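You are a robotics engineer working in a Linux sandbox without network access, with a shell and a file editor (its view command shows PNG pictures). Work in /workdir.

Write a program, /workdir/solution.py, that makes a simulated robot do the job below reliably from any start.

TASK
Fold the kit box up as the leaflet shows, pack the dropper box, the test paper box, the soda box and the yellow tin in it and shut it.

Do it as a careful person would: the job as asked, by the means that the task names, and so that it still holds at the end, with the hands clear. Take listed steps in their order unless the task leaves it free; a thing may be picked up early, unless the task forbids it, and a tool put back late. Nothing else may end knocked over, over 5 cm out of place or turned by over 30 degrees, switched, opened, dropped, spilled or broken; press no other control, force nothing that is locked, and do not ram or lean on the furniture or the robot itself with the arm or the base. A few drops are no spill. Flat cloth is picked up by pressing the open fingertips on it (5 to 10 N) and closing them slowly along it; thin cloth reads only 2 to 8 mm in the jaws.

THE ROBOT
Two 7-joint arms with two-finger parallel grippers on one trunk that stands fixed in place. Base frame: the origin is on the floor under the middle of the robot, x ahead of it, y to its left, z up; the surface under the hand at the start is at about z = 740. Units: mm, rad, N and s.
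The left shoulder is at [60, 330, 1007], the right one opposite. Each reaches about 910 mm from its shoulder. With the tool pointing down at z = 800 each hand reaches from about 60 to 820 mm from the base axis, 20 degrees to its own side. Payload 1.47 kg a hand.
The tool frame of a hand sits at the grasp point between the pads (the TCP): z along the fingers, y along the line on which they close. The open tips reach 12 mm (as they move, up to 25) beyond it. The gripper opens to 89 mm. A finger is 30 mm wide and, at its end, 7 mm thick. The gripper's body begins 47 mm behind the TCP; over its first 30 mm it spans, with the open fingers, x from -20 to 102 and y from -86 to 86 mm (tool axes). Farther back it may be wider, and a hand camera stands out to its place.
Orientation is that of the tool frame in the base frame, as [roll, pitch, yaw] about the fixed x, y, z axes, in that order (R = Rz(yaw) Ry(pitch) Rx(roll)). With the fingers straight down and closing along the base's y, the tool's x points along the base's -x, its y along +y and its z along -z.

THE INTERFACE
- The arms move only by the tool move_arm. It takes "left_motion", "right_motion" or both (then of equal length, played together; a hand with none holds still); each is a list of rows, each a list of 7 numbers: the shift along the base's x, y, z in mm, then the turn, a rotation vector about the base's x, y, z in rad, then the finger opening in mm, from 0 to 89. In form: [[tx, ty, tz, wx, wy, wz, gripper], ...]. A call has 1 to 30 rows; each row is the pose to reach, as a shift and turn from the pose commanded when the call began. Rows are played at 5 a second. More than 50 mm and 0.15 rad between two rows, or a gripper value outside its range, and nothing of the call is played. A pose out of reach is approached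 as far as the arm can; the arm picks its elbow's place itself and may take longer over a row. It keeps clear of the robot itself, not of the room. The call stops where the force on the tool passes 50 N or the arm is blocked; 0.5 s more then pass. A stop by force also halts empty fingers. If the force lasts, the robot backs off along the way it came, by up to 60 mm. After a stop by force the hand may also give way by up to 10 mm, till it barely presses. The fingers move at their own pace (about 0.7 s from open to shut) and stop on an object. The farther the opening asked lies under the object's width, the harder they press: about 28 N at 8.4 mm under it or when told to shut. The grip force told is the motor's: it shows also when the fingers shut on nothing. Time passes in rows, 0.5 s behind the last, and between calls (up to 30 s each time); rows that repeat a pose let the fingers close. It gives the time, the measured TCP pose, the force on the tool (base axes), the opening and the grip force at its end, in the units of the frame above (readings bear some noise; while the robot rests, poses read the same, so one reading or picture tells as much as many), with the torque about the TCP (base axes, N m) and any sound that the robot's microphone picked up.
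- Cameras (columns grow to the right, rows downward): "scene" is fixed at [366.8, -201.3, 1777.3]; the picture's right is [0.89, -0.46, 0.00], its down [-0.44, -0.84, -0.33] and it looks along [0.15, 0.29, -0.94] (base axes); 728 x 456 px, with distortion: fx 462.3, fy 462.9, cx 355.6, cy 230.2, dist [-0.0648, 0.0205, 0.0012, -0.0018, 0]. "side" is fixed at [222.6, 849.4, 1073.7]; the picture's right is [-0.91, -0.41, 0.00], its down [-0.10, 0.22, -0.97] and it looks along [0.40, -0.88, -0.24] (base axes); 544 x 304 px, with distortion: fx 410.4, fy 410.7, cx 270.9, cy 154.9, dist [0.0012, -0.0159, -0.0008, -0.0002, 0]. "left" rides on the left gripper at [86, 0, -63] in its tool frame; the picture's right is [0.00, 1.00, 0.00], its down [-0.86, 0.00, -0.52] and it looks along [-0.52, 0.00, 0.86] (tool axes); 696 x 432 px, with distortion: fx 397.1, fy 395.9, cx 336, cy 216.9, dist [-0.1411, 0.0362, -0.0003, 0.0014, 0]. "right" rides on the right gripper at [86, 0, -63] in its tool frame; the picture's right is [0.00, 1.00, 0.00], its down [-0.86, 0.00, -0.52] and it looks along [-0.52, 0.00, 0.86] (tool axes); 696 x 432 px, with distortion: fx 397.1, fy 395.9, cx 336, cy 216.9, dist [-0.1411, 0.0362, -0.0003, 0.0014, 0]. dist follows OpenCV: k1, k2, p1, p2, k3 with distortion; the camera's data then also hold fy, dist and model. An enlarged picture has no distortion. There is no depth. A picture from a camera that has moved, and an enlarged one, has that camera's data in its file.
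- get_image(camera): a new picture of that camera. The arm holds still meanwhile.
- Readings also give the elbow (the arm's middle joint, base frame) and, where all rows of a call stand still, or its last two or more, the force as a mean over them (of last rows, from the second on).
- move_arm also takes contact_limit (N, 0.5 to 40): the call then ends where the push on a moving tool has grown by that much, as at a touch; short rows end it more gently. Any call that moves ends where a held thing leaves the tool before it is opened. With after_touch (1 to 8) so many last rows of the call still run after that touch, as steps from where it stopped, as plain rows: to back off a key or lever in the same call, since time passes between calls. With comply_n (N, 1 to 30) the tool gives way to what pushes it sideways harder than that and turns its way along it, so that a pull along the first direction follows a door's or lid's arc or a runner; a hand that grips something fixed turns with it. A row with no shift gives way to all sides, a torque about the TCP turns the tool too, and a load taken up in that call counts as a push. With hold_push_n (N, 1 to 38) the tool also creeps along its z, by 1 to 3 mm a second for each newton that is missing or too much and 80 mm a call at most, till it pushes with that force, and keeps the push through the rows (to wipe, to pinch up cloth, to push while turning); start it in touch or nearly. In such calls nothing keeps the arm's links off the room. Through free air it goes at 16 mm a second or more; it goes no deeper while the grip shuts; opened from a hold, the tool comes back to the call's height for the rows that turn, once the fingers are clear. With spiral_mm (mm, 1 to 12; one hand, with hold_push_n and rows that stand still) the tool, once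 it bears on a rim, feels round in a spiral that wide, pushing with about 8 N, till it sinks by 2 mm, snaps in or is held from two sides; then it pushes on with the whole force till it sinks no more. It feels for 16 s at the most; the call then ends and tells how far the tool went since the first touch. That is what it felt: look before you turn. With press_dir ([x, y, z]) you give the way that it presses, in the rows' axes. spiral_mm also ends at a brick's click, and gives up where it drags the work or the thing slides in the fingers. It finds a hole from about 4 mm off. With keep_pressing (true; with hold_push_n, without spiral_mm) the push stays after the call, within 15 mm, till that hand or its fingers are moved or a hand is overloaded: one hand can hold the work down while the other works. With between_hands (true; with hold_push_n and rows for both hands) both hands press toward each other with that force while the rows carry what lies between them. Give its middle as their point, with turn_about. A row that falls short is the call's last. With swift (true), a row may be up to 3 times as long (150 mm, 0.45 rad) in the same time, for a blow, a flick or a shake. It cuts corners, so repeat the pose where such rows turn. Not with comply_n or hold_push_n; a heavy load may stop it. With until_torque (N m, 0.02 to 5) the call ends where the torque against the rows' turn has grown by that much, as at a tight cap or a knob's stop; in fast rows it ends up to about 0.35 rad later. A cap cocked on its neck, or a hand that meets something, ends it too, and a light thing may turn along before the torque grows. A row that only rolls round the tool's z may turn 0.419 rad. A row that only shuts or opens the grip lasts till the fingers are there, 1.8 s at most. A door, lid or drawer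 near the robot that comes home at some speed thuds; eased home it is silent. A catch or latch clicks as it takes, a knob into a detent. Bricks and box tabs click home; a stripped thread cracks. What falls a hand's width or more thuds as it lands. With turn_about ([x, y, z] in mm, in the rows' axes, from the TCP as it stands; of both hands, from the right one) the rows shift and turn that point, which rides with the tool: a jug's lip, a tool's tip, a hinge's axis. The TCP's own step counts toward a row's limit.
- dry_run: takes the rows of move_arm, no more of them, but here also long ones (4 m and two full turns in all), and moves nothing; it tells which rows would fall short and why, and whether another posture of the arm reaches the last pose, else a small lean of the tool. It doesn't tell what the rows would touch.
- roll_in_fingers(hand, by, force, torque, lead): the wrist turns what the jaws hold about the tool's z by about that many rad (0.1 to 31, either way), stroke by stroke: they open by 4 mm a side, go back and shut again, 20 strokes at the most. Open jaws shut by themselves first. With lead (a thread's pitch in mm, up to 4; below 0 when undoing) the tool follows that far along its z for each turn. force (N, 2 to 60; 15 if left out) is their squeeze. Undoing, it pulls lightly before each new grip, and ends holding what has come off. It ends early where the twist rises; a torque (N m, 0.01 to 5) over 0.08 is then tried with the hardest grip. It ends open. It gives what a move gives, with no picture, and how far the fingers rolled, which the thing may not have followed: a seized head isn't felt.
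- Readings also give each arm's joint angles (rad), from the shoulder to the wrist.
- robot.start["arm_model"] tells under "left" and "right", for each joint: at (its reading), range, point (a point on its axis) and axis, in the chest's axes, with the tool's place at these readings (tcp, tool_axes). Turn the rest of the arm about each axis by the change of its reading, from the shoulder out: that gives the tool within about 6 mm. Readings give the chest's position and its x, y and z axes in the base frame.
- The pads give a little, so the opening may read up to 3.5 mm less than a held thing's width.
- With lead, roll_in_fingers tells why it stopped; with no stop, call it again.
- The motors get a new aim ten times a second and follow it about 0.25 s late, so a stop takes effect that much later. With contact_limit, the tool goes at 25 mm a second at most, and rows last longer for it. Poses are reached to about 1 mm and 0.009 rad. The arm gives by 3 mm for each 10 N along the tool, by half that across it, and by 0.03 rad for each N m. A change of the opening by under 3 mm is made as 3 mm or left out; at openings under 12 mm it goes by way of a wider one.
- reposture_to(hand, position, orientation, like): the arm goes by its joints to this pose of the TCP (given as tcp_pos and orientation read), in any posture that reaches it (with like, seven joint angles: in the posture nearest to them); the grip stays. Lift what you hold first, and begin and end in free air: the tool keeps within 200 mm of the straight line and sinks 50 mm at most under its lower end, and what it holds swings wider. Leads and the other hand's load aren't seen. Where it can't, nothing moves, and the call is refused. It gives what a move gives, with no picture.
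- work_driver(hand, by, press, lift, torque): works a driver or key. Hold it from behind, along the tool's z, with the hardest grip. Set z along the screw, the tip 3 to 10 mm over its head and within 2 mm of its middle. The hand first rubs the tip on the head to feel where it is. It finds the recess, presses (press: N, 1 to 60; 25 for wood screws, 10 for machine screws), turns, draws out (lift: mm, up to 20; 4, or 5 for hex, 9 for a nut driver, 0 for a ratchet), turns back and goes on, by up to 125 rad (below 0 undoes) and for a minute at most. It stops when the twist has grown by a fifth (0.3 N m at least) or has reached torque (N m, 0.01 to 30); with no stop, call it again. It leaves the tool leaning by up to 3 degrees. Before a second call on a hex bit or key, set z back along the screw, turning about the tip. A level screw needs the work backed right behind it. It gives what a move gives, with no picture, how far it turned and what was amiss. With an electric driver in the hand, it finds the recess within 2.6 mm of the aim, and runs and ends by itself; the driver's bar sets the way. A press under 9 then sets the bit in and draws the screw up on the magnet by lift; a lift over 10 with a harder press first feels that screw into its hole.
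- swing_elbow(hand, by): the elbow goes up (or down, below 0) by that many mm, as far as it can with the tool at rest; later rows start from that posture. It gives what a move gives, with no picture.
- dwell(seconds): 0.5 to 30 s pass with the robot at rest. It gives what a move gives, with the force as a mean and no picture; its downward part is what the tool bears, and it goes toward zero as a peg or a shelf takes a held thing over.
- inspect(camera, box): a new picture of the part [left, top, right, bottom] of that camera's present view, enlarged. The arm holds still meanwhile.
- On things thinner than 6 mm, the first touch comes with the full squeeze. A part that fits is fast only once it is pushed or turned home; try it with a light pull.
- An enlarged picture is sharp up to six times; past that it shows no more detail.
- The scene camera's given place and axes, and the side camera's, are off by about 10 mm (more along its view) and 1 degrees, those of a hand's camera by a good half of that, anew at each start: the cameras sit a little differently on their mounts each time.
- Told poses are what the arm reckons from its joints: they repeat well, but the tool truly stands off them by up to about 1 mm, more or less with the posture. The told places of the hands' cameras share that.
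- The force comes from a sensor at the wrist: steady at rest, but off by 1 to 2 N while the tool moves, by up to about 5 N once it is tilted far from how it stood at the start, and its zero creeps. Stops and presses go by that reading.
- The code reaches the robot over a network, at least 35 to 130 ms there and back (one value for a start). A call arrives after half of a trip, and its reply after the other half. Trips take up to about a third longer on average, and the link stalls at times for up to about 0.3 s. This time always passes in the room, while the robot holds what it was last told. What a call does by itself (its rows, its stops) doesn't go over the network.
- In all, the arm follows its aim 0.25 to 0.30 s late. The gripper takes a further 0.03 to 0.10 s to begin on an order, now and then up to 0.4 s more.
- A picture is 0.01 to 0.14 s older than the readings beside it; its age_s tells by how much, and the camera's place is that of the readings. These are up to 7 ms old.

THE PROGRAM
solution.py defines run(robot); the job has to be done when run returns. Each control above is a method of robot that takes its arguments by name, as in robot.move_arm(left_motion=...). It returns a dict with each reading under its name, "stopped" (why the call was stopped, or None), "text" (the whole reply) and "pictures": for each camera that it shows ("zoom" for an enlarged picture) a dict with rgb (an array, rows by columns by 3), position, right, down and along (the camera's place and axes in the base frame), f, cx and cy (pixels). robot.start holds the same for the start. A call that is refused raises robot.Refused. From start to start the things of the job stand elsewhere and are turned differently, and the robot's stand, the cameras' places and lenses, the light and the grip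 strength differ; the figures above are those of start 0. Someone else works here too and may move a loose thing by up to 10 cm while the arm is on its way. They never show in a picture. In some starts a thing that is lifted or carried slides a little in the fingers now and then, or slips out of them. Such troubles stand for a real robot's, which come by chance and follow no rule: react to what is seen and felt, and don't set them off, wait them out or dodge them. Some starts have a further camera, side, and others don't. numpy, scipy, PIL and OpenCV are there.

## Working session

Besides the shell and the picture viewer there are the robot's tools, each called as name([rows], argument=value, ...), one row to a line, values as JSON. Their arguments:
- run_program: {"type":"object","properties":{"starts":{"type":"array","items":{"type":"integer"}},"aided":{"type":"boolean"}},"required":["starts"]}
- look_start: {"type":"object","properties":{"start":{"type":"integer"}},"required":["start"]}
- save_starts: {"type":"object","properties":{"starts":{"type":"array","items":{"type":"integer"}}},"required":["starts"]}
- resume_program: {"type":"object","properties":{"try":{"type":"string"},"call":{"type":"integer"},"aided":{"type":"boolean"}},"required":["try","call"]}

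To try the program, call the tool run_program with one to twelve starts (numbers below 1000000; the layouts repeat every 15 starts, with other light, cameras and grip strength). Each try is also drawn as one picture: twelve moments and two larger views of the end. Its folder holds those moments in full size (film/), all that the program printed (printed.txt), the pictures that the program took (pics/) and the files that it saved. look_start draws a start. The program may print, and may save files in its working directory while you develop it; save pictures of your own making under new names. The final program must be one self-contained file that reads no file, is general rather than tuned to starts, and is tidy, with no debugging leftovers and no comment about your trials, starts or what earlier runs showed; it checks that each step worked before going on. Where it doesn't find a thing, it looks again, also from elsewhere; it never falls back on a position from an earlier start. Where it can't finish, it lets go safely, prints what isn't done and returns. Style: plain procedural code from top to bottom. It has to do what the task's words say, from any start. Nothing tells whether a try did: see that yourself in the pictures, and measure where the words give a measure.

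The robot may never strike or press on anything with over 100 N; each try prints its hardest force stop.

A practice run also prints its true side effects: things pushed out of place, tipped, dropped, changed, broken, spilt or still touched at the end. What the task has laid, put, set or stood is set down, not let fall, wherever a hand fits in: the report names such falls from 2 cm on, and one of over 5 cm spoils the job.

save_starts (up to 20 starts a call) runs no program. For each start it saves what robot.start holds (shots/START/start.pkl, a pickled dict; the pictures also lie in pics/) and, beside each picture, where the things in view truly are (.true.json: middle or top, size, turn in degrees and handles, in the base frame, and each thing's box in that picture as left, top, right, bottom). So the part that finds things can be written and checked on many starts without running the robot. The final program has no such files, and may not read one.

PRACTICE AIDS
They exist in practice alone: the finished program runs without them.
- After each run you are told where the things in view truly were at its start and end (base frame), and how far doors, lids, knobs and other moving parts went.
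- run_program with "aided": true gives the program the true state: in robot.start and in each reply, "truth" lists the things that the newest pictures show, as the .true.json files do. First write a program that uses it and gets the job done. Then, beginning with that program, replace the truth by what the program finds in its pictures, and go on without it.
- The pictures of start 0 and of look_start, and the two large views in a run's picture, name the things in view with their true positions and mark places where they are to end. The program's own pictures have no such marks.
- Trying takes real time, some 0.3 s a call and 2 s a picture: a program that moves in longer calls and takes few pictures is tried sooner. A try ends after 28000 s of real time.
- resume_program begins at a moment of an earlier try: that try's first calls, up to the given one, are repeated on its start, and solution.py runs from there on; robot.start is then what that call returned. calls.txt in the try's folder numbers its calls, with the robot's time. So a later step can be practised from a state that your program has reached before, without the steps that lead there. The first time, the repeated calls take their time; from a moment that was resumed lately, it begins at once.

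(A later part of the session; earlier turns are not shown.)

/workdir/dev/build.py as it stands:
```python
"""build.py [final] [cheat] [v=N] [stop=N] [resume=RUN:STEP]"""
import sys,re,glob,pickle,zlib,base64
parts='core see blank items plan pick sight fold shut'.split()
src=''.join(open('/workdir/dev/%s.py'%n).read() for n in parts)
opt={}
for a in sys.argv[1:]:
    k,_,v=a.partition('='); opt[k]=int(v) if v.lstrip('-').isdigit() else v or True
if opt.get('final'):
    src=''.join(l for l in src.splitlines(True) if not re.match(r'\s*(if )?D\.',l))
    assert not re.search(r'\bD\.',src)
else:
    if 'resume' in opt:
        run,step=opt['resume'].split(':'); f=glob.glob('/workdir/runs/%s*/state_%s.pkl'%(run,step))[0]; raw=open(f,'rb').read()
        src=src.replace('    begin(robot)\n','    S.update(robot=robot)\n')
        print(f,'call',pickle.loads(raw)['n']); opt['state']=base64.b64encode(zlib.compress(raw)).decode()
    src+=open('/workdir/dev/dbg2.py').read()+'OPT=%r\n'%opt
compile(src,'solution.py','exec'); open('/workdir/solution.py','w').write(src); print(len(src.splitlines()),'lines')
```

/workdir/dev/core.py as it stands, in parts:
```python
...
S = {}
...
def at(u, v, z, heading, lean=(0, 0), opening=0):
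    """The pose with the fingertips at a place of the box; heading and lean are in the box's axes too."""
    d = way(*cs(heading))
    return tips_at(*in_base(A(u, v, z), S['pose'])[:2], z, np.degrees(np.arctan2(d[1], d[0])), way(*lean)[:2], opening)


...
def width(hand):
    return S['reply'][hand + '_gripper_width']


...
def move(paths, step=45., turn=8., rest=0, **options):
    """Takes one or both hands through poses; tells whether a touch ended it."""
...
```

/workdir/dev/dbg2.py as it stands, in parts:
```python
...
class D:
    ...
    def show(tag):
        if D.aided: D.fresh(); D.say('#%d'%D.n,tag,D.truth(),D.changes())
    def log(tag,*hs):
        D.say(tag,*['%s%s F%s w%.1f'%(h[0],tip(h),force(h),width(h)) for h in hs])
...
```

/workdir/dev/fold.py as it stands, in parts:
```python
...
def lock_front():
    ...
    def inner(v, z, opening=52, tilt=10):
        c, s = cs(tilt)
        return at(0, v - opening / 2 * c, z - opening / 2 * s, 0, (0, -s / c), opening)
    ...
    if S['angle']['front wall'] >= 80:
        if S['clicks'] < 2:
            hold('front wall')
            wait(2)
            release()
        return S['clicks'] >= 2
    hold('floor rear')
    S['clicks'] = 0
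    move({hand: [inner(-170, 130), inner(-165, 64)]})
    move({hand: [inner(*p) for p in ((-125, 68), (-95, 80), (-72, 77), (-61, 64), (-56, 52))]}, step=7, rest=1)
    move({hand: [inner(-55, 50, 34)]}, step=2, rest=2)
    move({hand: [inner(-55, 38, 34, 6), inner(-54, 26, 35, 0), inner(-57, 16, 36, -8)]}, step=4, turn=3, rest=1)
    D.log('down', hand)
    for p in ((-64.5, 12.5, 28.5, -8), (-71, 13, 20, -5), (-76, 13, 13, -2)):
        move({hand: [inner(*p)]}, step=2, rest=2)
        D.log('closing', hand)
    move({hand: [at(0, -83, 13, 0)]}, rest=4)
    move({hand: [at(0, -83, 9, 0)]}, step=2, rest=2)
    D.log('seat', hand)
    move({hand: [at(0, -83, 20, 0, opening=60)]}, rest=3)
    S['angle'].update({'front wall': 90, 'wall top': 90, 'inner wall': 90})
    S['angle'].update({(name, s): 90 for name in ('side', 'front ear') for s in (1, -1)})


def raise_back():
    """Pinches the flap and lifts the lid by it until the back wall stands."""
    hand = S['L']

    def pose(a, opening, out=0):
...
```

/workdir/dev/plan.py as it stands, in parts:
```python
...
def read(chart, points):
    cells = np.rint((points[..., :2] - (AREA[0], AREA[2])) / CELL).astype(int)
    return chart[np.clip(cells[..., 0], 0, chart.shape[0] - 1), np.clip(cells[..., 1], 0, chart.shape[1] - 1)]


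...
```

```bash
cd /workdir/runs; grep -v SHORT 038_start4/log.txt | cut -c1-130 | head -100 | tail -96; echo; grep -v SHORT 038_start2/log.txt | cut -c1-130 | grep -A22 "raising the front"
```

```text
   stock 725 [604.2  69.1 173.7] [605.8  69.7 173.6]
   arrange [604.2  69.1 173.7] [559.  81. 180.]
   see yellow tin left 0 0.89 [492.8 278.5] err [0.8 0.5] 19
   grip yellow tin 45.5 5.0 [0. 0.]
   park yellow tin [ 75.4 744.  284.    0. ]
   put yellow tin True [ 116.1 -229.1    5.8] 5.0 45.5
   stock 724 [604.1  69.1 173.7] [605.8  69.7 173.6]
   arrange [604.1  69.1 173.7] [559.  81. 180.]
   stock 630 [567.9  83.6 177.8] [569.2  84.4 177.8]
   arrange [567.9  83.6 177.8] [559.  81. 180.]
   stock 615 [561.3  79.7 179.9] [562.3  80.5 179.7]
   arrange [561.3  79.7 179.9] [559.  81. 180.]
== 3 #49 t=103 folding a side ('side', 1)
   #53 F [562.4  80.7 179.8] 
   hold floor rear r[ 3.7 32.6  8.9] F[-7.9  5.  25.9] w0.0
   #60 F [565.7  82.6 179.8] 
   lift 0.5 [45.2  0.7] [42.1 11.3] [36.  24.1] [26.2 36.1] [ 9.8 -1.5  4. ]
   #71 lifted [563.1  83.  181.3] side+=21
   over l[ 28.1 -35.1  29.6] F[ 1.7 -0.1  5.4] w52.4
   #80 F [563.4  83.  181.1] side+=79
== 4 #80 t=161 folding a side ('side', -1)
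   #84 F [563.4  83.  181.1] 
   lift -3.8 [45.1 -5.9] [43.9  3.8] [38.8 14.9] [28.2 28.4] [-8.7 -2.4  2.3]
   #95 lifted [566.4  81.4 179.7] side-=18
   over l[-26.8 -33.5  32. ] F[-3.   1.1  4.1] w52.8
   #104 F [566.2  81.4 179.6] side-=80
== 5 #104 t=204 folding a back ear ('back ear', -1)
   #110 L [564.   80.5 179.6] 
   hold floor front l[  2.6 -34.6   8.8] F[-8.9 -3.  26.5] w0.0
   #117 L [566.4  80.  179.6] 
   #125 L [567.2  79.5 179.6] side-=75 back ea-=87
== 6 #125 t=237 folding a back ear ('back ear', 1)
   #129 L [567.2  79.5 179.6] 
   #137 L [568.2  79.4 179.6] side+=75 back ea+=84
== 7 #137 t=258 folding a front ear ('front ear', -1)
   #143 F [566.5  79.9 179.8] 
   hold floor rear r[ 1.9 33.5  9. ] F[-7.8  5.1 27.1] w0.0
   #150 F [569.4  81.5 179.7] 
   #158 F [570.4  82.4 179.7] side-=77 front e-=87
== 8 #158 t=291 folding a front ear ('front ear', 1)
   #162 F [570.4  82.4 179.7] 
   #170 F [570.8  82.7 180. ] front e+=86
== 9 #170 t=311 raising the front wall
   #174 F [570.8  82.7 180. ] 
   lift 0.5 [48.1  0.3] [46.7 12.8] [42.8 25. ] [34.4 38.7] [-1.5 -8.6  3.1]
   #185 lifted [571.2  82.2 180. ] wall to=5
   over l[   0.2 -114.2   42.5] F[-0.7 -4.   1.4] w52.4
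   pinch l[  -0.1 -135.4   19.6] F[-0.4 -0.9  1.8] w3.3
   #196 F [571.4  82.6 179.7] front w=42 wall to=33
== 10 #196 t=356 locking the front wall
   #200 F [571.4  82.6 179.7] 
   down l[  1.  -73.4  19.8] F[0.5 0.4 2.4] w36.7
   closing l[  1.  -77.   17.9] F[-0.4  0.2  5.4] w29.7
   closing l[  0.8 -77.6  17.4] F[0.3 1.9 4.3] w24.4
   closing l[  1.  -79.2  17.8] F[-0.8  1.1  7.7] w18.7
   seat l[  1.  -81.2  18.2] F[-6.2 -2.1 17.4] w14.7
   #215 F [571.6  82.8 179.8] front w=51 wall to=53 inner w=51 side+=80 side-=80
   down l[  2.7 -62.4  35.3] F[-6.1  7.3 23.4] w44.4
   closing l[  3.1 -64.2  33.5] F[-5.   9.2 23.8] w49.3
   closing l[  3.2 -69.4  28.7] F[-0.2  9.3 13.9] w58.1
   closing l[  3.4 -70.2  28.1] F[-0.1 10.4 13. ] w58.1
   #224 stopped: stopped in row 2 (left hand): the held thing left the tool; the commanded pose is now the  l[  4.4 -70.7  29.5] F
   seat l[  3.6 -72.3  20.1] F[ 3.  10.1 11.2] w64.9
   #231 F [571.8  83.4 179.9] 
   #235 stopped: stopped in row 8 (left hand): the held thing left the tool; the commanded pose is now the  l[  2.4 -81.2  44.8] F
   down l[  4.8 -92.4  25.8] F[ -3.8 -22.   21.6] w40.7
   closing l[  5.5 -98.   19.1] F[ -1.3 -24.1  18.5] w33.7
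   closing l[  3.3 -96.4  10.6] F[  2.8 -18.4   3.7] w25.5
   closing l[  3.  -97.1  13. ] F[ -1.9 -18.   10.4] w23.1
   seat l[  3.4 -96.7  12.4] F[ -5.5 -17.7  17.9] w23.1
   #247 F [573.8  74.4 179.9] front w=13 wall to=93 inner w=5
   down l[  0.3 -74.   14.5] F[-0.2  0.1  1.1] w36.7
   closing l[  0.  -78.4  11.6] F[0.9 0.1 2.8] w28.8
   closing l[  0.2 -80.7  10.5] F[ 1.1 -1.   2.3] w20.5
   closing l[ -0.6 -81.2  10. ] F[1.4 0.9 1.9] w12.3
   seat l[  0.  -82.4   6. ] F[ 0.8 -0.1  2.9] w0.0
   #262 F [573.6  75.6 179.7] wall to=149 inner w=30 side+=75 side-=76
   down l[  0.6 -74.   14.7] F[ 0.5 -0.   0. ] w36.7
   closing l[ -0.2 -77.6   9.7] F[ 0.5  0.2 -0.2] w27.9
   closing l[  0.2 -80.1   9.7] F[ 0.4 -0.1  0. ] w20.0
   closing l[ -0.3 -81.9   9.1] F[ 0.3  0.1 -0.2] w12.8
   seat l[ -0.  -82.1   6. ] F[-0.  -0.4  2.9] w0.0
   #277 F [573.6  76.6 179.7] 
   down l[  0.1 -73.7  14.4] F[0.2 0.1 0.4] w36.3
   closing l[ -0.5 -77.2  10.3] F[ 0.4  0.2 -0.1] w27.9
   closing l[ -0.2 -79.6   9.5] F[ 0.4  0.3 -0.2] w19.6
   closing l[ -0.2 -81.8   8.9] F[0.4 0.1 0.1] w12.3
   seat l[ -0.1 -81.6   5.9] F[-0.8 -0.3  2.9] w0.0
   #292 F [573.6  77.2 179.8] 
   down l[  0.1 -73.3  14.3] F[ 0.4 -0.1  0.1] w36.3
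   closing l[ -0.5 -77.2   9.9] F[0.6 0.1 0.2] w28.4
   closing l[ -0.4 -80.    9.8] F[0.3 0.1 0. ] w20.0
   closing l[  0.1 -81.    8.8] F[ 0.2  0.3 -0.2] w12.8
   seat l[ -0.2 -81.7   6.2] F[-0.6  0.4  2.7] w0.0
Not done: locking the front wall did not work.
   #314 end [567.8  77.2 180. ] 

== 9 #152 t=277 raising the front wall
   #156 F [469.3  27.7 180.7] 
   lift 0.8 [47.5  0.8] [46.2 13.7] [42.5 25.4] [34.7 38.2] [-1.2 -9.   2.8]
   #167 lifted [469.2  27.5 180.6] wall to=4
   over l[   0.9 -113.2   43.5] F[ 2.4 -5.   0.7] w53.6
   pinch l[   0.4 -140.2   20.8] F[ 0.3 -9.5  4.3] w3.2
   #178 F [469.2  26.8 180.7] front w=43 wall to=9 inner w=21
== 10 #178 t=324 locking the front wall
   #182 F [469.2  26.8 180.7] 
   #185 stopped: stopped in row 7 (left hand): the held thing left the tool; the commanded pose is now the  l[  1.9 -70.8  51.4] F
   down l[  2.9 -74.2  24.9] F[ 0.2 -3.1 12.2] w44.4
   closing l[  2.3 -76.3  19.9] F[ 1.9 -0.5  8.6] w44.0
   closing l[  2.4 -80.   18.3] F[ 0.4 -1.4  8.1] w38.0
   closing l[  2.1 -80.9  16.6] F[ 1.4 -0.9  6.2] w35.6
   seat l[  2.1 -81.2  14.5] F[-0.6 -1.1 11. ] w36.0
   #198 F [469.8  27.  180.7] front w=51 inner w=55 side+=80 side-=80
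   down l[  1.2 -68.   31.9] F[-7.5  2.1 23.2] w48.0
   closing l[  1.  -70.9  26.8] F[-6.7  2.5 22.2] w45.2
   closing l[  1.4 -75.5  24. ] F[-7.6  0.3 21.7] w30.0
   closing l[  1.5 -80.6  14.5] F[1.9 1.7 1.8] w16.8
   seat l[  0.6 -83.7  11.7] F[-1.1 -3.4  8. ] w9.2
   #213 F [469.8  27.4 180.6] wall to=29 inner w=70
   down l[  2.4 -71.4  29.6] F[-1.4 -1.  13.2] w64.4
```

```bash
cd /workdir/dev
python3 - <<'E'
p='/workdir/dev/fold.py'; s=open(p).read()
i=s.index("    move({hand: [inner(-170, 130)"); j=s.index("    S['angle'].update({'front wall': 90")
s=s[:i]+'''    move({hand: [inner(-170, 130), inner(-165, 64)]})
    move({hand: [inner(*p) for p in ((-125, 68), (-95, 80, 64), (-72, 77, 76), (-61, 64, 76), (-56, 52, 76))]}, step=7, rest=1)
    D.show('rolled')
    move({hand: [inner(-55, 50, opening) for opening in np.linspace(70, 34, 10)]}, rest=2)
    D.show('backed')
    move({hand: [inner(-55, 38, 34, 6), inner(-54, 26, 35, 0), inner(-57, 16, 36, -10)]}, step=4, turn=3, rest=1)
    D.log('down', hand); D.show('down')
    for p in ((-64.5, 12, 28.5, -10), (-71, 15.5, 20, -5), (-76, 18, 13, 0), (-82.5, 19, 0, 4)):
        move({hand: [inner(*p)]}, step=2, rest=2)
        D.log('closing', hand); D.show('closing')
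    for _ in range(4):
        if width(hand) < 11:
            break
        move({hand: [at(0, -82, 15, 0, (0, 0.17), width(hand) + 4)] * 3 + [at(0, -82, 15, 0, (0, 0.17))]}, turn=4, rest=3)
        move({hand: [at(0, -82, 18, 0, (0, -0.1))]}, turn=3, rest=3)
        D.log('wiggle', hand); D.show('wiggle')
    move({hand: [at(0, -83, 12, 0)]}, step=2, rest=2)
    D.log('seat', hand)
    move({hand: [at(0, -83, 22, 0, opening=60)]}, rest=3)
'''+s[j:]
open(p,'w').write(s)
E
python3 build.py cheat aided resume=038_start4:10 stop=10 quit
```

```text
/workdir/runs/038_start4/state_10.pkl call 196
1306 lines
```

resume_program(try="038_start4", call=196, aided=true)

```text
start 4: the program ran to its end; ended at 448 s after 70 calls; force stops 0; side effects: none; picture: runs/039_start4/film.png
truly, at the start (base frame, mm): kit box middle [606.0, 70.0, 741.0], turned 174.0 degrees; dropper box middle [648.0, -390.0, 750.0], turned 141.0 degrees; kit box inside top [606.0, 68.0, 743.0], turned 174.0 degrees; test paper box middle [811.0, 211.0, 749.0], turned -107.0 degrees; soda box middle [786.0, -47.0, 750.0], turned 138.0 degrees; yellow tin middle [492.0, 278.0, 749.0], turned -19.0 degrees; kit box right lid wing middle [486.0, -138.0, 741.0], turned to 0.0 degrees (shut 90.0, open 0.0); kit box right back ear middle [489.0, -28.0, 741.0], turned to 0.0 degrees (shut 90.0, open 0.0); kit box lid middle [582.0, -145.0, 741.0], turned to 0.0 degrees (shut 90.0, open 0.0); kit box lid flap middle [571.0, -246.0, 741.0], turned to 0.0 degrees (shut 90.0, open 0.0); kit box right front ear middle [513.0, 193.0, 741.0], turned to -0.0 degrees (shut 90.0, open 0.0); kit box back wall middle [593.0, -40.0, 741.0], turned to -0.0 degrees (shut 90.0, open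 0.0); kit box right side middle [501.0, 81.0, 741.0], turned to 0.0 degrees (shut 90.0, open 0.0); kit box left lid wing middle [676.0, -159.0, 741.0], turned to 0.0 degrees (shut 90.0, open 0.0); kit box wall top middle [621.0, 207.0, 741.0], turned to -0.0 degrees (shut 90.0, open 0.0); kit box front wall middle [618.0, 180.0, 741.0], turned to -0.0 degrees (shut 90.0, open 0.0)
truly, at the end (base frame, mm): kit box middle [568.0, 81.0, 742.0], turned 180.0 degrees; dropper box middle [648.0, -390.0, 750.0], turned 141.0 degrees; kit box inside top [568.0, 79.0, 743.0], turned 180.0 degrees; test paper box middle [811.0, 211.0, 749.0], turned -107.0 degrees; soda box middle [786.0, -47.0, 750.0], turned 138.0 degrees; yellow tin middle [744.0, 284.0, 749.0], turned -19.0 degrees; clothes peg middle [545.0, 456.0, 745.0], turned -70.0 degrees; peg pot middle [660.0, 441.0, 760.0], turned -90.0 degrees; silica gel tin middle [545.0, -611.0, 746.0], turned -90.0 degrees; kit box lid flap middle [567.0, -237.0, 742.0], turned to 0.0 degrees (shut 90.0, open 0.0); kit box wall top middle [569.0, 164.0, 790.0], turned to 90.1 degrees (shut 90.0, open 0.0); kit box front wall middle [569.0, 168.0, 766.0], turned to 89.4 degrees (shut 90.0, open 0.0); kit box inner wall middle [569.0, 160.0, 766.0], turned to 89.0 degrees (shut 90.0, open 0.0); kit box right lid wing middle [472.0, -138.0, 742.0], turned to 0.0 degrees (shut 90.0, open 0.0); small crucible middle [560.0, -691.0, 754.0], turned -90.0 degrees; crucible shelf middle [660.0, -611.0, 754.0], turned -20.0 degrees
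truly, parts that move: kit box right lid wing turns from 90 (shut) to 0 (open) degrees: 0 at the start, 0 to 0 on the way, 0 at the end; kit box right back ear turns from 90 (shut) to 0 (open) degrees: 0 at the start, -1.9 to 147.8 on the way, 86.8 at the end; kit box lid turns from 90 (shut) to 0 (open) degrees: 0 at the start, -0.3 to 0.1 on the way, 0.1 at the end; kit box lid flap turns from 90 (shut) to 0 (open) degrees: 0 at the start, -0.1 to 0 on the way, 0 at the end; kit box right front ear turns from 90 (shut) to 0 (open) degrees: -0 at the start, -2 to 147.9 on the way, 89.6 at the end; kit box back wall turns from 90 (shut) to 0 (open) degrees: -0 at the start, -0.2 to 0.3 on the way, -0.2 at the end; kit box right side turns from 90 (shut) to 0 (open) degrees: 0 at the start, 0 to 135.3 on the way, 89.3 at the end; kit box left lid wing turns from 90 (shut) to 0 (open) degrees: 0 at the start, 0 to 0 on the way, 0 at the end
== 10 #196 t=356 locking the front wall
   #200 F [571.4  82.6 179.7] front w=42 wall to=33 side+=76 front e+=86 back ea+=84 side-=77 front e-=87 back ea-=86
   #204 rolled [571.6  82.8 179.8] front w=87 wall to=74 inner w=10 side+=84 front e+=104 side-=84 front e-=103
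   #207 backed [571.6  82.8 179.8] wall to=83 inner w=8 side+=87 front e+=101 side-=87 front e-=100
   down l[  1.  -74.4  22.8] F[ 0.2 -1.1  6.6] w35.6
   #210 down [571.6  82.8 179.8] front w=90 wall to=97 inner w=44 side+=90 front e+=91 side-=90 front e-=91
   closing l[  1.1 -77.4  18.3] F[-0.2 -1.8  7.4] w29.7
   #213 closing [571.6  82.8 179.8] inner w=55
   closing l[  1.3 -77.8  18.4] F[2.5 1.5 2.8] w24.4
   #216 closing [571.6  82.8 179.8] inner w=59
   closing l[  1.2 -80.3  19.5] F[2.3 2.  1.2] w18.0
   #219 closing [571.6  82.8 179.8] wall to=84 inner w=79 front e+=89 front e-=89
   closing l[  1.  -81.2  19.8] F[1.3 0.9 3.9] w14.7
   #222 closing [571.4  82.8 179.8] wall to=74 inner w=95 side-=88
   wiggle l[  0.4 -82.2  16.7] F[-1.4  0.8 -0.3] w11.2
   #226 wiggle [572.4  82.4 179.7] wall to=65 inner w=111 side+=88
   wiggle l[  1.1 -82.6  17.1] F[ 1.5 -0.  -1.9] w11.2
   #230 wiggle [571.8  82.4 179.9] 
   wiggle l[  0.6 -82.3  16.3] F[ 3.3  0.6 -3.9] w11.2
   #234 wiggle [572.2  82.4 179.9] 
   wiggle l[  1.1 -82.2  16.6] F[ 5.   0.5 -2.6] w11.2
   #238 wiggle [572.2  82.4 179.9] 
   seat l[  0.8 -83.3  16.2] F[-3.3 -1.6  9.2] w9.2
   #245 F [571.8  82.4 179.9] wall to=74 inner w=104
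   #246 SHORT right 21.0 [0.4 0.3 0.1]
   #251 L [567.6  80.3 179.8] 
   #254 heard: click, click
   hold front wall l[  1.9 -75.2  51.5] F[-6.9 -0.1 21.6] w0.0
   #256 SHORT left 15.3 [ 0.3 -0.1 -0.4]
Not done: stopped for practice.
   #266 end [568.5  80.6 179.8] wall to=90 inner w=89
```

```bash
cd /workdir; wc -l dev/*.py; ls runs | tail -30
```

```text
   131 dev/blank.py
    17 dev/build.py
   183 dev/core.py
    69 dev/dbg.py
   103 dev/dbg2.py
    28 dev/e1.py
    41 dev/e2.py
    29 dev/e3.py
    17 dev/e4.py
   259 dev/fold.py
   263 dev/fold_028.py
     3 dev/geo.py
    14 dev/gm.py
    62 dev/items.py
    40 dev/kin.py
    15 dev/lay.py
   110 dev/lib0.py
    64 dev/mock.py
    16 dev/mont.py
    25 dev/off.py
   158 dev/pick.py
   143 dev/plan.py
    24 dev/rect.py
    34 dev/s1.py
    98 dev/see.py
   158 dev/shut.py
    10 dev/sight.py
    13 dev/t1.py
    13 dev/t2.py
    23 dev/t3.py
    20 dev/t4.py
    40 dev/t5.py
    25 dev/t6.py
    21 dev/t7.py
     5 dev/t8.py
     8 dev/t9.py
    25 dev/top.py
    27 dev/x1.py
    33 dev/x2.py
    13 dev/x3.py
  2380 total
023_start5
024_start5
025_start5
026_start5
027_start5
028_start5
029_start0
029_start1
029_start2
029_start3
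029_start4
029_start5
029_start6
029_start7
030_start6
031_start12
031_start2
031_start3
031_start4
032_start5
033_start5
034_start5
035_start5
036_start3
036_start4
036_start6
037_start3
038_start2
038_start4
039_start4
```

```bash
cd /workdir/dev; cat core.py see.py blank.py
```

```text
import re

import cv2
import numpy as np
from scipy.spatial.transform import Rotation

TABLE = 740.
SIDE = {'left': 1, 'right': -1}
AREA, CELL = (240, 960, -620, 620), 4.
DOWN = [0, 0, -1]
HIGH = 95
SURE = 0.84
CLEAR = 30

S = {}


class Trouble(Exception):
    """A step went wrong and may be tried again."""


class Unfinished(Exception):
    """The job can't go on."""


def A(*values):
    return np.array(values, float)


def unit(v):
    return np.asarray(v, float) / np.linalg.norm(v)


def cs(degrees):
    return A(np.cos(np.radians(degrees)), np.sin(np.radians(degrees)))


def signed(degrees):
    return (degrees + 180) % 360 - 180


def lifted(points, z):
    return np.concatenate([points, np.full(points.shape[:-1] + (1,), z)], -1)


def frame(pose):
    """The box's axes: u across it and away from the robot, v toward the lid, z up."""
    c, s = cs(pose[2])
    return A(A(c, s, 0) * S['mirror'], (-s, c, 0), (0, 0, 1))


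def in_base(points, pose):
    return points @ frame(pose) + A(pose[0], pose[1], TABLE)


def in_box(points, pose):
    return (points - A(pose[0], pose[1], TABLE)) @ frame(pose).T


def way(u, v, z=0):
    return A(u, v, z) @ frame(S['pose'])


# A hand's pose: x, y, z of the TCP; the heading of its camera's side; its lean along x and y; the opening.

def tip_length(opening):
    return np.sqrt(55 ** 2 - (opening / 2 - 9) ** 2) - 29.9


def lean_turn(lean):
    n = np.linalg.norm(lean)
    return Rotation.from_rotvec(A(-lean[1], lean[0], 0) * (np.arctan(n) / n if n > 1e-9 else 0)).as_matrix()


def axes(q):
    c, s = cs(q[3])
    return lean_turn(q[4:6]) @ A((c, s, 0), (s, -c, 0), (0, 0, -1))


def tips_at(x, y, height, heading, lean, opening):
    q = A(x, y, TABLE + height, heading, *lean, opening)
    q[:3] -= axes(q)[:, 2] * tip_length(opening)
    return q


def at(u, v, z, heading, lean=(0, 0), opening=0):
    """The pose with the fingertips at a place of the box; heading and lean are in the box's axes too."""
    d = way(*cs(heading))
    return tips_at(*in_base(A(u, v, z), S['pose'])[:2], z, np.degrees(np.arctan2(d[1], d[0])), way(*lean)[:2], opening)


def shifted(hand, shift, opening=None):
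    q = S['aim'][hand].copy()
    q[:3] += shift
    q[6] = q[6] if opening is None else opening
    return q


def measured(hand):
    turn = Rotation.from_euler('xyz', S['reply'][hand + '_orientation']).as_matrix()
    lean = turn[:2, 2] / turn[2, 2]
    x = lean_turn(lean).T @ turn[:, 0]
    aim = S['aim'][hand]
    return A(*S['reply'][hand + '_tcp_pos'], aim[3] + signed(np.degrees(np.arctan2(x[1], x[0])) - aim[3]), *lean, aim[6])


def rebase(hand):
    S['aim'][hand] = measured(hand)


def width(hand):
    return S['reply'][hand + '_gripper_width']


def tip(hand):
    q = measured(hand)
    return in_box(q[:3] + axes(q)[:, 2] * tip_length(width(hand)), S['pose'])


def force(hand):
    return frame(S['pose']) @ S['reply'][hand + '_wrist_force']


def note(reply):
    S['reply'] = reply
    S['clicks'] += ' '.join(re.findall('heard:.*', reply['text'])).count('click')


def move(paths, step=45., turn=8., rest=0, **options):
    """Takes one or both hands through poses; tells whether a touch ended it."""
    hands = list(paths)
    rows = [A(*[S['aim'][h] for h in hands])]
    for k in range(max(map(len, paths.values()))):
        goal = A(*[paths[h][min(k, len(paths[h]) - 1)] for h in hands])
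        for q, now, h in zip(goal, rows[-1], hands):
            middle = 180 + 158 * SIDE[h]
            if abs(q[3] - now[3]) > 1e-6:
                q[3] = middle + signed(q[3] - middle)
        d = goal - rows[-1]
        turns = np.hypot(d[:, 3], np.degrees(np.linalg.norm(d[:, 4:6], axis=1)))
        count = max(1, *np.linalg.norm(d[:, :3], axis=1) / step, *turns / turn)
        rows += list(np.linspace(rows[-1], goal, int(np.ceil(count - 1e-6)) + 1)[1:])
    rows = A(*rows[1:], *[rows[-1]] * rest)
    for first in range(0, len(rows), 30):
        motion = {}
        for h, part in zip(hands, rows[first:first + 30].swapaxes(0, 1)):
            start = S['aim'][h]
            motion[h + '_motion'] = [np.r_[q[:3] - start[:3], Rotation.from_matrix(axes(q) @ axes(start).T).as_rotvec(),
                                           np.clip(q[6], 0, 89)].tolist() for q in part]
        note(S['robot'].move_arm(**motion, **options))
        stop = S['reply']['stopped']
        row = re.search(r'row (\d+)', stop or '')
        last = min(first + (int(row.group(1)) if row else 30), len(rows)) - 1
        S['aim'].update(zip(hands, rows[last].copy()))
        D.trace(paths, options)
        if stop:
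            for h in hands:
                rebase(h)
            if 'changed by as much' in stop:
                return True
            if 'held thing' not in stop or S['carrying']:
                raise Trouble(stop)
            return move(dict(zip(hands, rows[min(last + 1, len(rows) - 1):].swapaxes(0, 1))), step, turn, **options)
        for h in hands:
            short = np.linalg.norm(measured(h)[:3] - S['aim'][h][:3])
            if 'hold_push_n' not in options and short > 5 + np.linalg.norm(force(h)):
                D.say('#%d SHORT' % D.n, h, short, force(h))
                rebase(h)
    return False


def wait(seconds):
    note(S['robot'].dwell(seconds=seconds))


def begin(robot):
    S.clear()
    S.update(robot=robot, reply=robot.start, aim={}, mirror=1, pose=np.zeros(3), clicks=0, carrying=None, holding=None,
             mount={hand: np.zeros(6) for hand in SIDE}, white={}, items={}, angle=dict.fromkeys(PANELS, 0))
    for hand, side in SIDE.items():
        heading = 180 + side * (150 + np.degrees(robot.start[hand + '_joint angles'][6]))
        S['aim'][hand] = A(0, 0, 0, heading, 0, 0, width(hand))
        rebase(hand)


# Pictures

def prepare(picture, hand):
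    picture = dict(picture, hand=hand, opening=width(hand))
    picture['soft'] = cv2.GaussianBlur(np.asarray(picture['rgb'], np.float32), (0, 0), 0.7)
    return picture


def look(hand, part=None):
    if part is None:
        reply = S['robot'].get_image(camera=hand)
    else:
        reply = S['robot'].inspect(camera=hand, box=[int(p) for p in part])
    return prepare(reply['pictures'][hand if part is None else 'zoom'], hand)


def camera(picture, sway=0):
    """The camera's place and axes, corrected for the way it sits on its mount."""
    mount = S['mount'][picture['hand']] + sway
    told = A(picture['right'], picture['down'], picture['along'])
    return picture['position'] + mount[:3] @ told, Rotation.from_rotvec(np.radians(mount[3:])).as_matrix() @ told


def project(picture, points, sway=0):
    centre, turn = camera(picture, sway)
    x, y, z = np.moveaxis((points - centre) @ turn.T, -1, 0)
    x, y = x / np.maximum(z, 1e-3), y / np.maximum(z, 1e-3)
    k1, k2, p1, p2, k3 = picture.get('dist', [0] * 5)
    r2 = np.minimum(x * x + y * y, 2)
    scale = 1 + k1 * r2 + k2 * r2 ** 2 + k3 * r2 ** 3
    x, y = x * scale + 2 * p1 * x * y + p2 * (r2 + 2 * x * x), y * scale + p1 * (r2 + 2 * y * y) + 2 * p2 * x * y
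    return np.stack([picture['f'] * x + picture['cx'], picture.get('fy', picture['f']) * y + picture['cy']], -1)


def sample(picture, pixels):
    """The colours at a 2D array of pixels, NaN outside the picture."""
    x, y = np.clip(np.moveaxis(pixels, -1, 0), -9, 9999).astype(np.float32)
    return cv2.remap(picture['soft'], x, y, cv2.INTER_LINEAR, borderMode=cv2.BORDER_CONSTANT, borderValue=[np.nan] * 4)


def grid(area, cell, height):
    x, y = np.meshgrid(np.arange(area[0], area[1], cell), np.arange(area[2], area[3], cell), indexing='ij')
    return lifted(np.dstack([x, y]).astype(float), TABLE + height)


def tint(rgb):
    """Colour without brightness, as log(r/g) + i log(b/g)."""
    r, g, b = np.moveaxis(np.log(rgb + 5), -1, 0)
    return (r - g) + 1j * (b - g)


def learn_white(picture):
    blue = picture['soft'][..., 2]
    bright = tint(picture['soft'][blue >= np.percentile(blue, 90)])
    S['white'][picture['hand']] = np.median(bright.real) + 1j * np.median(bright.imag)


def wood_map(pictures):
    """The table from above: -1 for wood, 1 for anything else, 0 where nothing is seen."""
    total = 0
    for picture in pictures:
        rgb = sample(picture, project(picture, grid(AREA, CELL, 2)))
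        colour = tint(rgb) - S['white'][picture['hand']]
        seen = np.nan_to_num(rgb[..., 0]) > 0.45 * np.median(picture['soft'][..., 0])
        total = total + np.where(seen, np.clip((0.24 - colour.real + colour.imag) / 0.05, -1, 1), 0)
    return np.clip(total, -1, 1).astype(np.float32)


def find_edges(picture, points, normals, tangents, reach):
    """Where the picture turns from light to dark along each normal: which were found, their pixels, their ways."""
    steps = np.linspace(-reach - 1, reach + 1, 41)
    pixels = project(picture, points[:, None] + normals[:, None] * steps[:, None])
    light = sample(picture, pixels)[..., 1:].mean(-1)
    ok = np.isfinite(light).all(1)
    light = np.nan_to_num(light) + 1
    fall = light[:, :-2] - light[:, 2:]
    k = (fall * np.exp(-0.5 * (steps[1:-1] / reach) ** 2)).argmax(1)
    row = np.arange(len(k))
    ok &= (k > 0) & (k < 38) & (light[row, np.maximum(k - 7, 0)] > 1.25 * light[row, np.minimum(k + 9, 40)])
    weight = np.maximum(fall - 0.5 * fall[row, k, None], 0) * (abs(np.arange(39) - k[:, None]) <= 6) + 1e-9
    found = (weight[..., None] * pixels[:, 1:-1]).sum(1) / weight.sum(1)[:, None]
    along = project(picture, points + tangents) - pixels[:, 20]
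    across = along[:, ::-1] * (1, -1) / (np.linalg.norm(along, axis=1)[:, None] + 1e-9)
    across *= np.sign(((pixels[:, 21] - pixels[:, 20]) * across).sum(1))[:, None]
    return ok, found[ok], across[ok]


def settle(misses, x, prior, spread, scale):
    """Least squares that heeds a prior and plays down strays."""
    for _ in range(3):
        miss = misses(x)
        slope = np.column_stack([(misses(x + 0.01 * e) - miss) / 0.01 for e in np.eye(len(x))])
        weight = 1 / (1 + (miss / scale) ** 2)
        normal = slope.T @ (slope * weight[:, None]) + np.diag(spread ** -2.)
        x = x - np.linalg.solve(normal, slope.T @ (weight * miss) + (x - prior) / spread ** 2)
    return x, misses(x)


# The blank

def blank_panels():
    """Each panel of the flat blank: its parent, a point of its hinge, its way out from there and its outline."""
    both = lambda half: half + [(-u, v) for u, v in half[::-1]]
    panels = {
        'floor': (None, (0, 0), (0, 0), both([(81.5, -86.6), (81.5, 86.5)])),
        'front wall': ('floor', (0, -86.6), (0, -1), both([(82.3, -134.8), (82.3, -86.6)])),
        'wall top': ('front wall', (0, -134.8), (0, -1), both([(78, -141.7), (78, -134.8)])),
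        'inner wall': ('wall top', (0, -141.7), (0, -1), both([(62, -186.5), (74.5, -186.5), (78, -141.7)])),
        'back wall': ('floor', (0, 86.5), (0, 1), both([(81, 86.5), (81, 134.8)])),
        'lid': ('back wall', (0, 134.8), (0, 1), both([(77, 134.8), (77, 297.4)])),
        'flap': ('lid', (0, 297.4), (0, 1), both([(70.6, 297.4), (59.5, 333.5)]))}
    for s in (1, -1):
        for name, parent, hinge, d, outline in (
                ('side', 'floor', (81.5, 0), (1, 0), [(81.5, -83), (128, -83), (128, 83), (81.5, 83)]),
                ('front ear', ('side', s), (105, -83), (0, -1), [(84, -142), (115.5, -142), (126, -123), (126, -83), (84, -83)]),
                ('back ear', ('side', s), (105, 83), (0, 1), [(84.3, 83), (126.3, 83), (126.3, 117), (116, 136), (84.3, 136)]),
                ('wing', 'lid', (77, 216), (1, 0), [(77, 139), (84, 141), (91, 145.5), (101, 156), (108, 168),
                                                    (115.7, 183), (115.7, 272), (77, 287.5)])):
            panels[name, s] = (parent, A(*hinge) * (s, 1), A(*d) * (s, 1), (A(*outline) * (s, 1))[::s])
    return {name: (parent, A(*hinge, 1.5), A(*d, 0), A(*outline)) for name, (parent, hinge, d, outline) in panels.items()}


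PANELS = blank_panels()


def within(outline, points):
    """Which points lie in a convex outline that runs anticlockwise."""
    along = np.roll(outline, -1, 0) - outline
    rel = points[..., None, :2] - outline
    return (along[:, 0] * rel[..., 1] - along[:, 1] * rel[..., 0] >= 0).all(-1)


def on_blank(points):
    return np.any([within(panel[3], points) for panel in PANELS.values()], 0)


def rim(outline, spacing=4.):
    """Points along an outline and the outward normals there."""
    points, normals = [], []
    for a, b in zip(outline, np.roll(outline, -1, 0)):
        n = max(int(np.linalg.norm(b - a) / spacing), 1)
        points += [a + (b - a) * (k + 0.5) / n for k in range(n)]
        normals += [unit([b[1] - a[1], a[0] - b[0]])] * n
    return A(*points), A(*normals)


def free_rim(name):
    points, normals = rim(PANELS[name][3])
    free = ~np.any([on_blank(points + normals * d) for d in (1, 4, 8)], 0)
    return points[free], normals[free]


RIMS = {name: free_rim(name) for name in PANELS}


def rough_blank(chart):
    """The pose at which the blank's outline best parts wood from card."""
    points, normals = (np.vstack(a) for a in zip(*RIMS.values()))
    half = int(380 / CELL)
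    padded = np.pad(chart, half)
    best = (0, 0, 0, 0)
    for yaw in range(0, 360, 3):
        c, s = cs(yaw)
        kernel = np.zeros((2 * half + 1,) * 2, np.float32)
        for d in (-10, -5, 5, 10):
            cells = np.rint((points + normals * d) @ A((c, s), (-s, c)) / CELL + half).astype(int)
            np.add.at(kernel, tuple(cells.T), -np.sign(d))
        score = cv2.matchTemplate(padded, kernel, cv2.TM_CCORR) / (4 * len(points))
        i, j = np.unravel_index(score.argmax(), score.shape)
        best = max(best, (score[i, j], AREA[0] + i * CELL, AREA[2] + j * CELL, yaw))
    return best[0], A(*best[1:])


def finger_edges(picture):
    """The outlines of the open fingers in the base frame: points, normals into the fingers, tangents."""
    rows = []
    for s in (1, -1):
        for start, end, count, normal in (((14.85, 3, 0), (14.85, 5.5, 0), 5, (-1, 0, 0)),
                                          ((11, -1, 0.45), (-10, -1, 0.45), 8, (0, 1, 0)),
                                          ((-14.3, -1, -5), (-14.3, -1, -20), 8, (0, 1, 0)),
                                          ((14.85, 6.1, -2), (14.85, 6.1, -10), 5, (0, -1, 0))):
            for p in np.linspace(start, end, count) + (0, picture['opening'] / 2, tip_length(picture['opening'])):
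                rows.append(A(p, normal, unit(A(*end) - start)) * (1, s, 1))
    points, normals, tangents = np.moveaxis(A(*rows), 1, 0)
    c, s = cs(31.13)
    turn = A((0, -c, -s), (1, 0, 0), (0, -s, c)) @ A(picture['right'], picture['down'], picture['along'])
    return (points - (86.15, 0, -62.95)) @ turn + picture['position'], normals @ turn, tangents @ turn


def blank_edges(picture, names, pose, reach):
    points, normals = (np.vstack([RIMS[name][k] for name in names]) for k in (0, 1))
    points, normals = lifted(points, 3.), lifted(normals, 0.) @ frame(pose)
    ok, found, across = find_edges(picture, in_base(points, pose), normals, np.cross(normals, DOWN), reach)
    return points[ok], found, across


def calibrate(pictures, pose):
    """Fits the blank's pose and the way the hand cameras sit to the blank's rim and to the fingers."""
    spread = np.r_[50, 50, 20, np.tile([5, 5, 12, 0.6, 0.6, 0.6], 2), np.tile([0.2, 0.15, 0.15, 0.1], len(pictures))]
    x = prior = np.r_[pose, np.zeros(12), np.tile([0.4, 0, 0, 0], len(pictures))]

    def misses(x):
        S['mount'] = {'left': x[3:9], 'right': x[9:15]}
        out = [((project(picture, points) - found) * across).sum(1) for picture, points, found, across in tips]
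        for picture, (points, found, across), own in zip(pictures, rims, x[15:].reshape(-1, 4)):
            out.append(((project(picture, in_base(points, x), np.r_[0, 0, 0, own[1:]]) - found) * across).sum(1) + own[0])
        return np.concatenate(out)
    for reach, finger_reach in ((20, 0), (14, 0), (9, 0), (5, 4), (4, 2), (3, 1)):
        rims, tips = [blank_edges(picture, PANELS, x, reach) for picture in pictures], []
        for picture in pictures * (finger_reach > 0):
            points, normals, tangents = finger_edges(picture)
            ok, found, across = find_edges(picture, points, normals, tangents, finger_reach)
            tips.append((picture, points[ok], found, across))
        x, miss = settle(misses, x, prior, spread, 0.3 + 0.15 * reach + 0.5 * finger_reach)
    return np.mean(abs(miss) < 1.2), x[:3]


def fit_pose(pictures, pose, names, reaches):
    """Fits the rims of flat panels; gives the number of edge points that agree, and the pose."""
    def misses(x):
        return np.concatenate([((project(picture, in_base(points, x)) - found) * across).sum(1) + 0.4
                               for picture, (points, found, across) in zip(pictures, rims)])
    x = pose
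    for reach in reaches:
        rims = [blank_edges(picture, names, x, reach) for picture in pictures]
        x, miss = settle(misses, x, pose, A(5, 5, 2), 0.5 + 0.3 * reach)
    return np.sum(abs(miss) < 2.5), x
```

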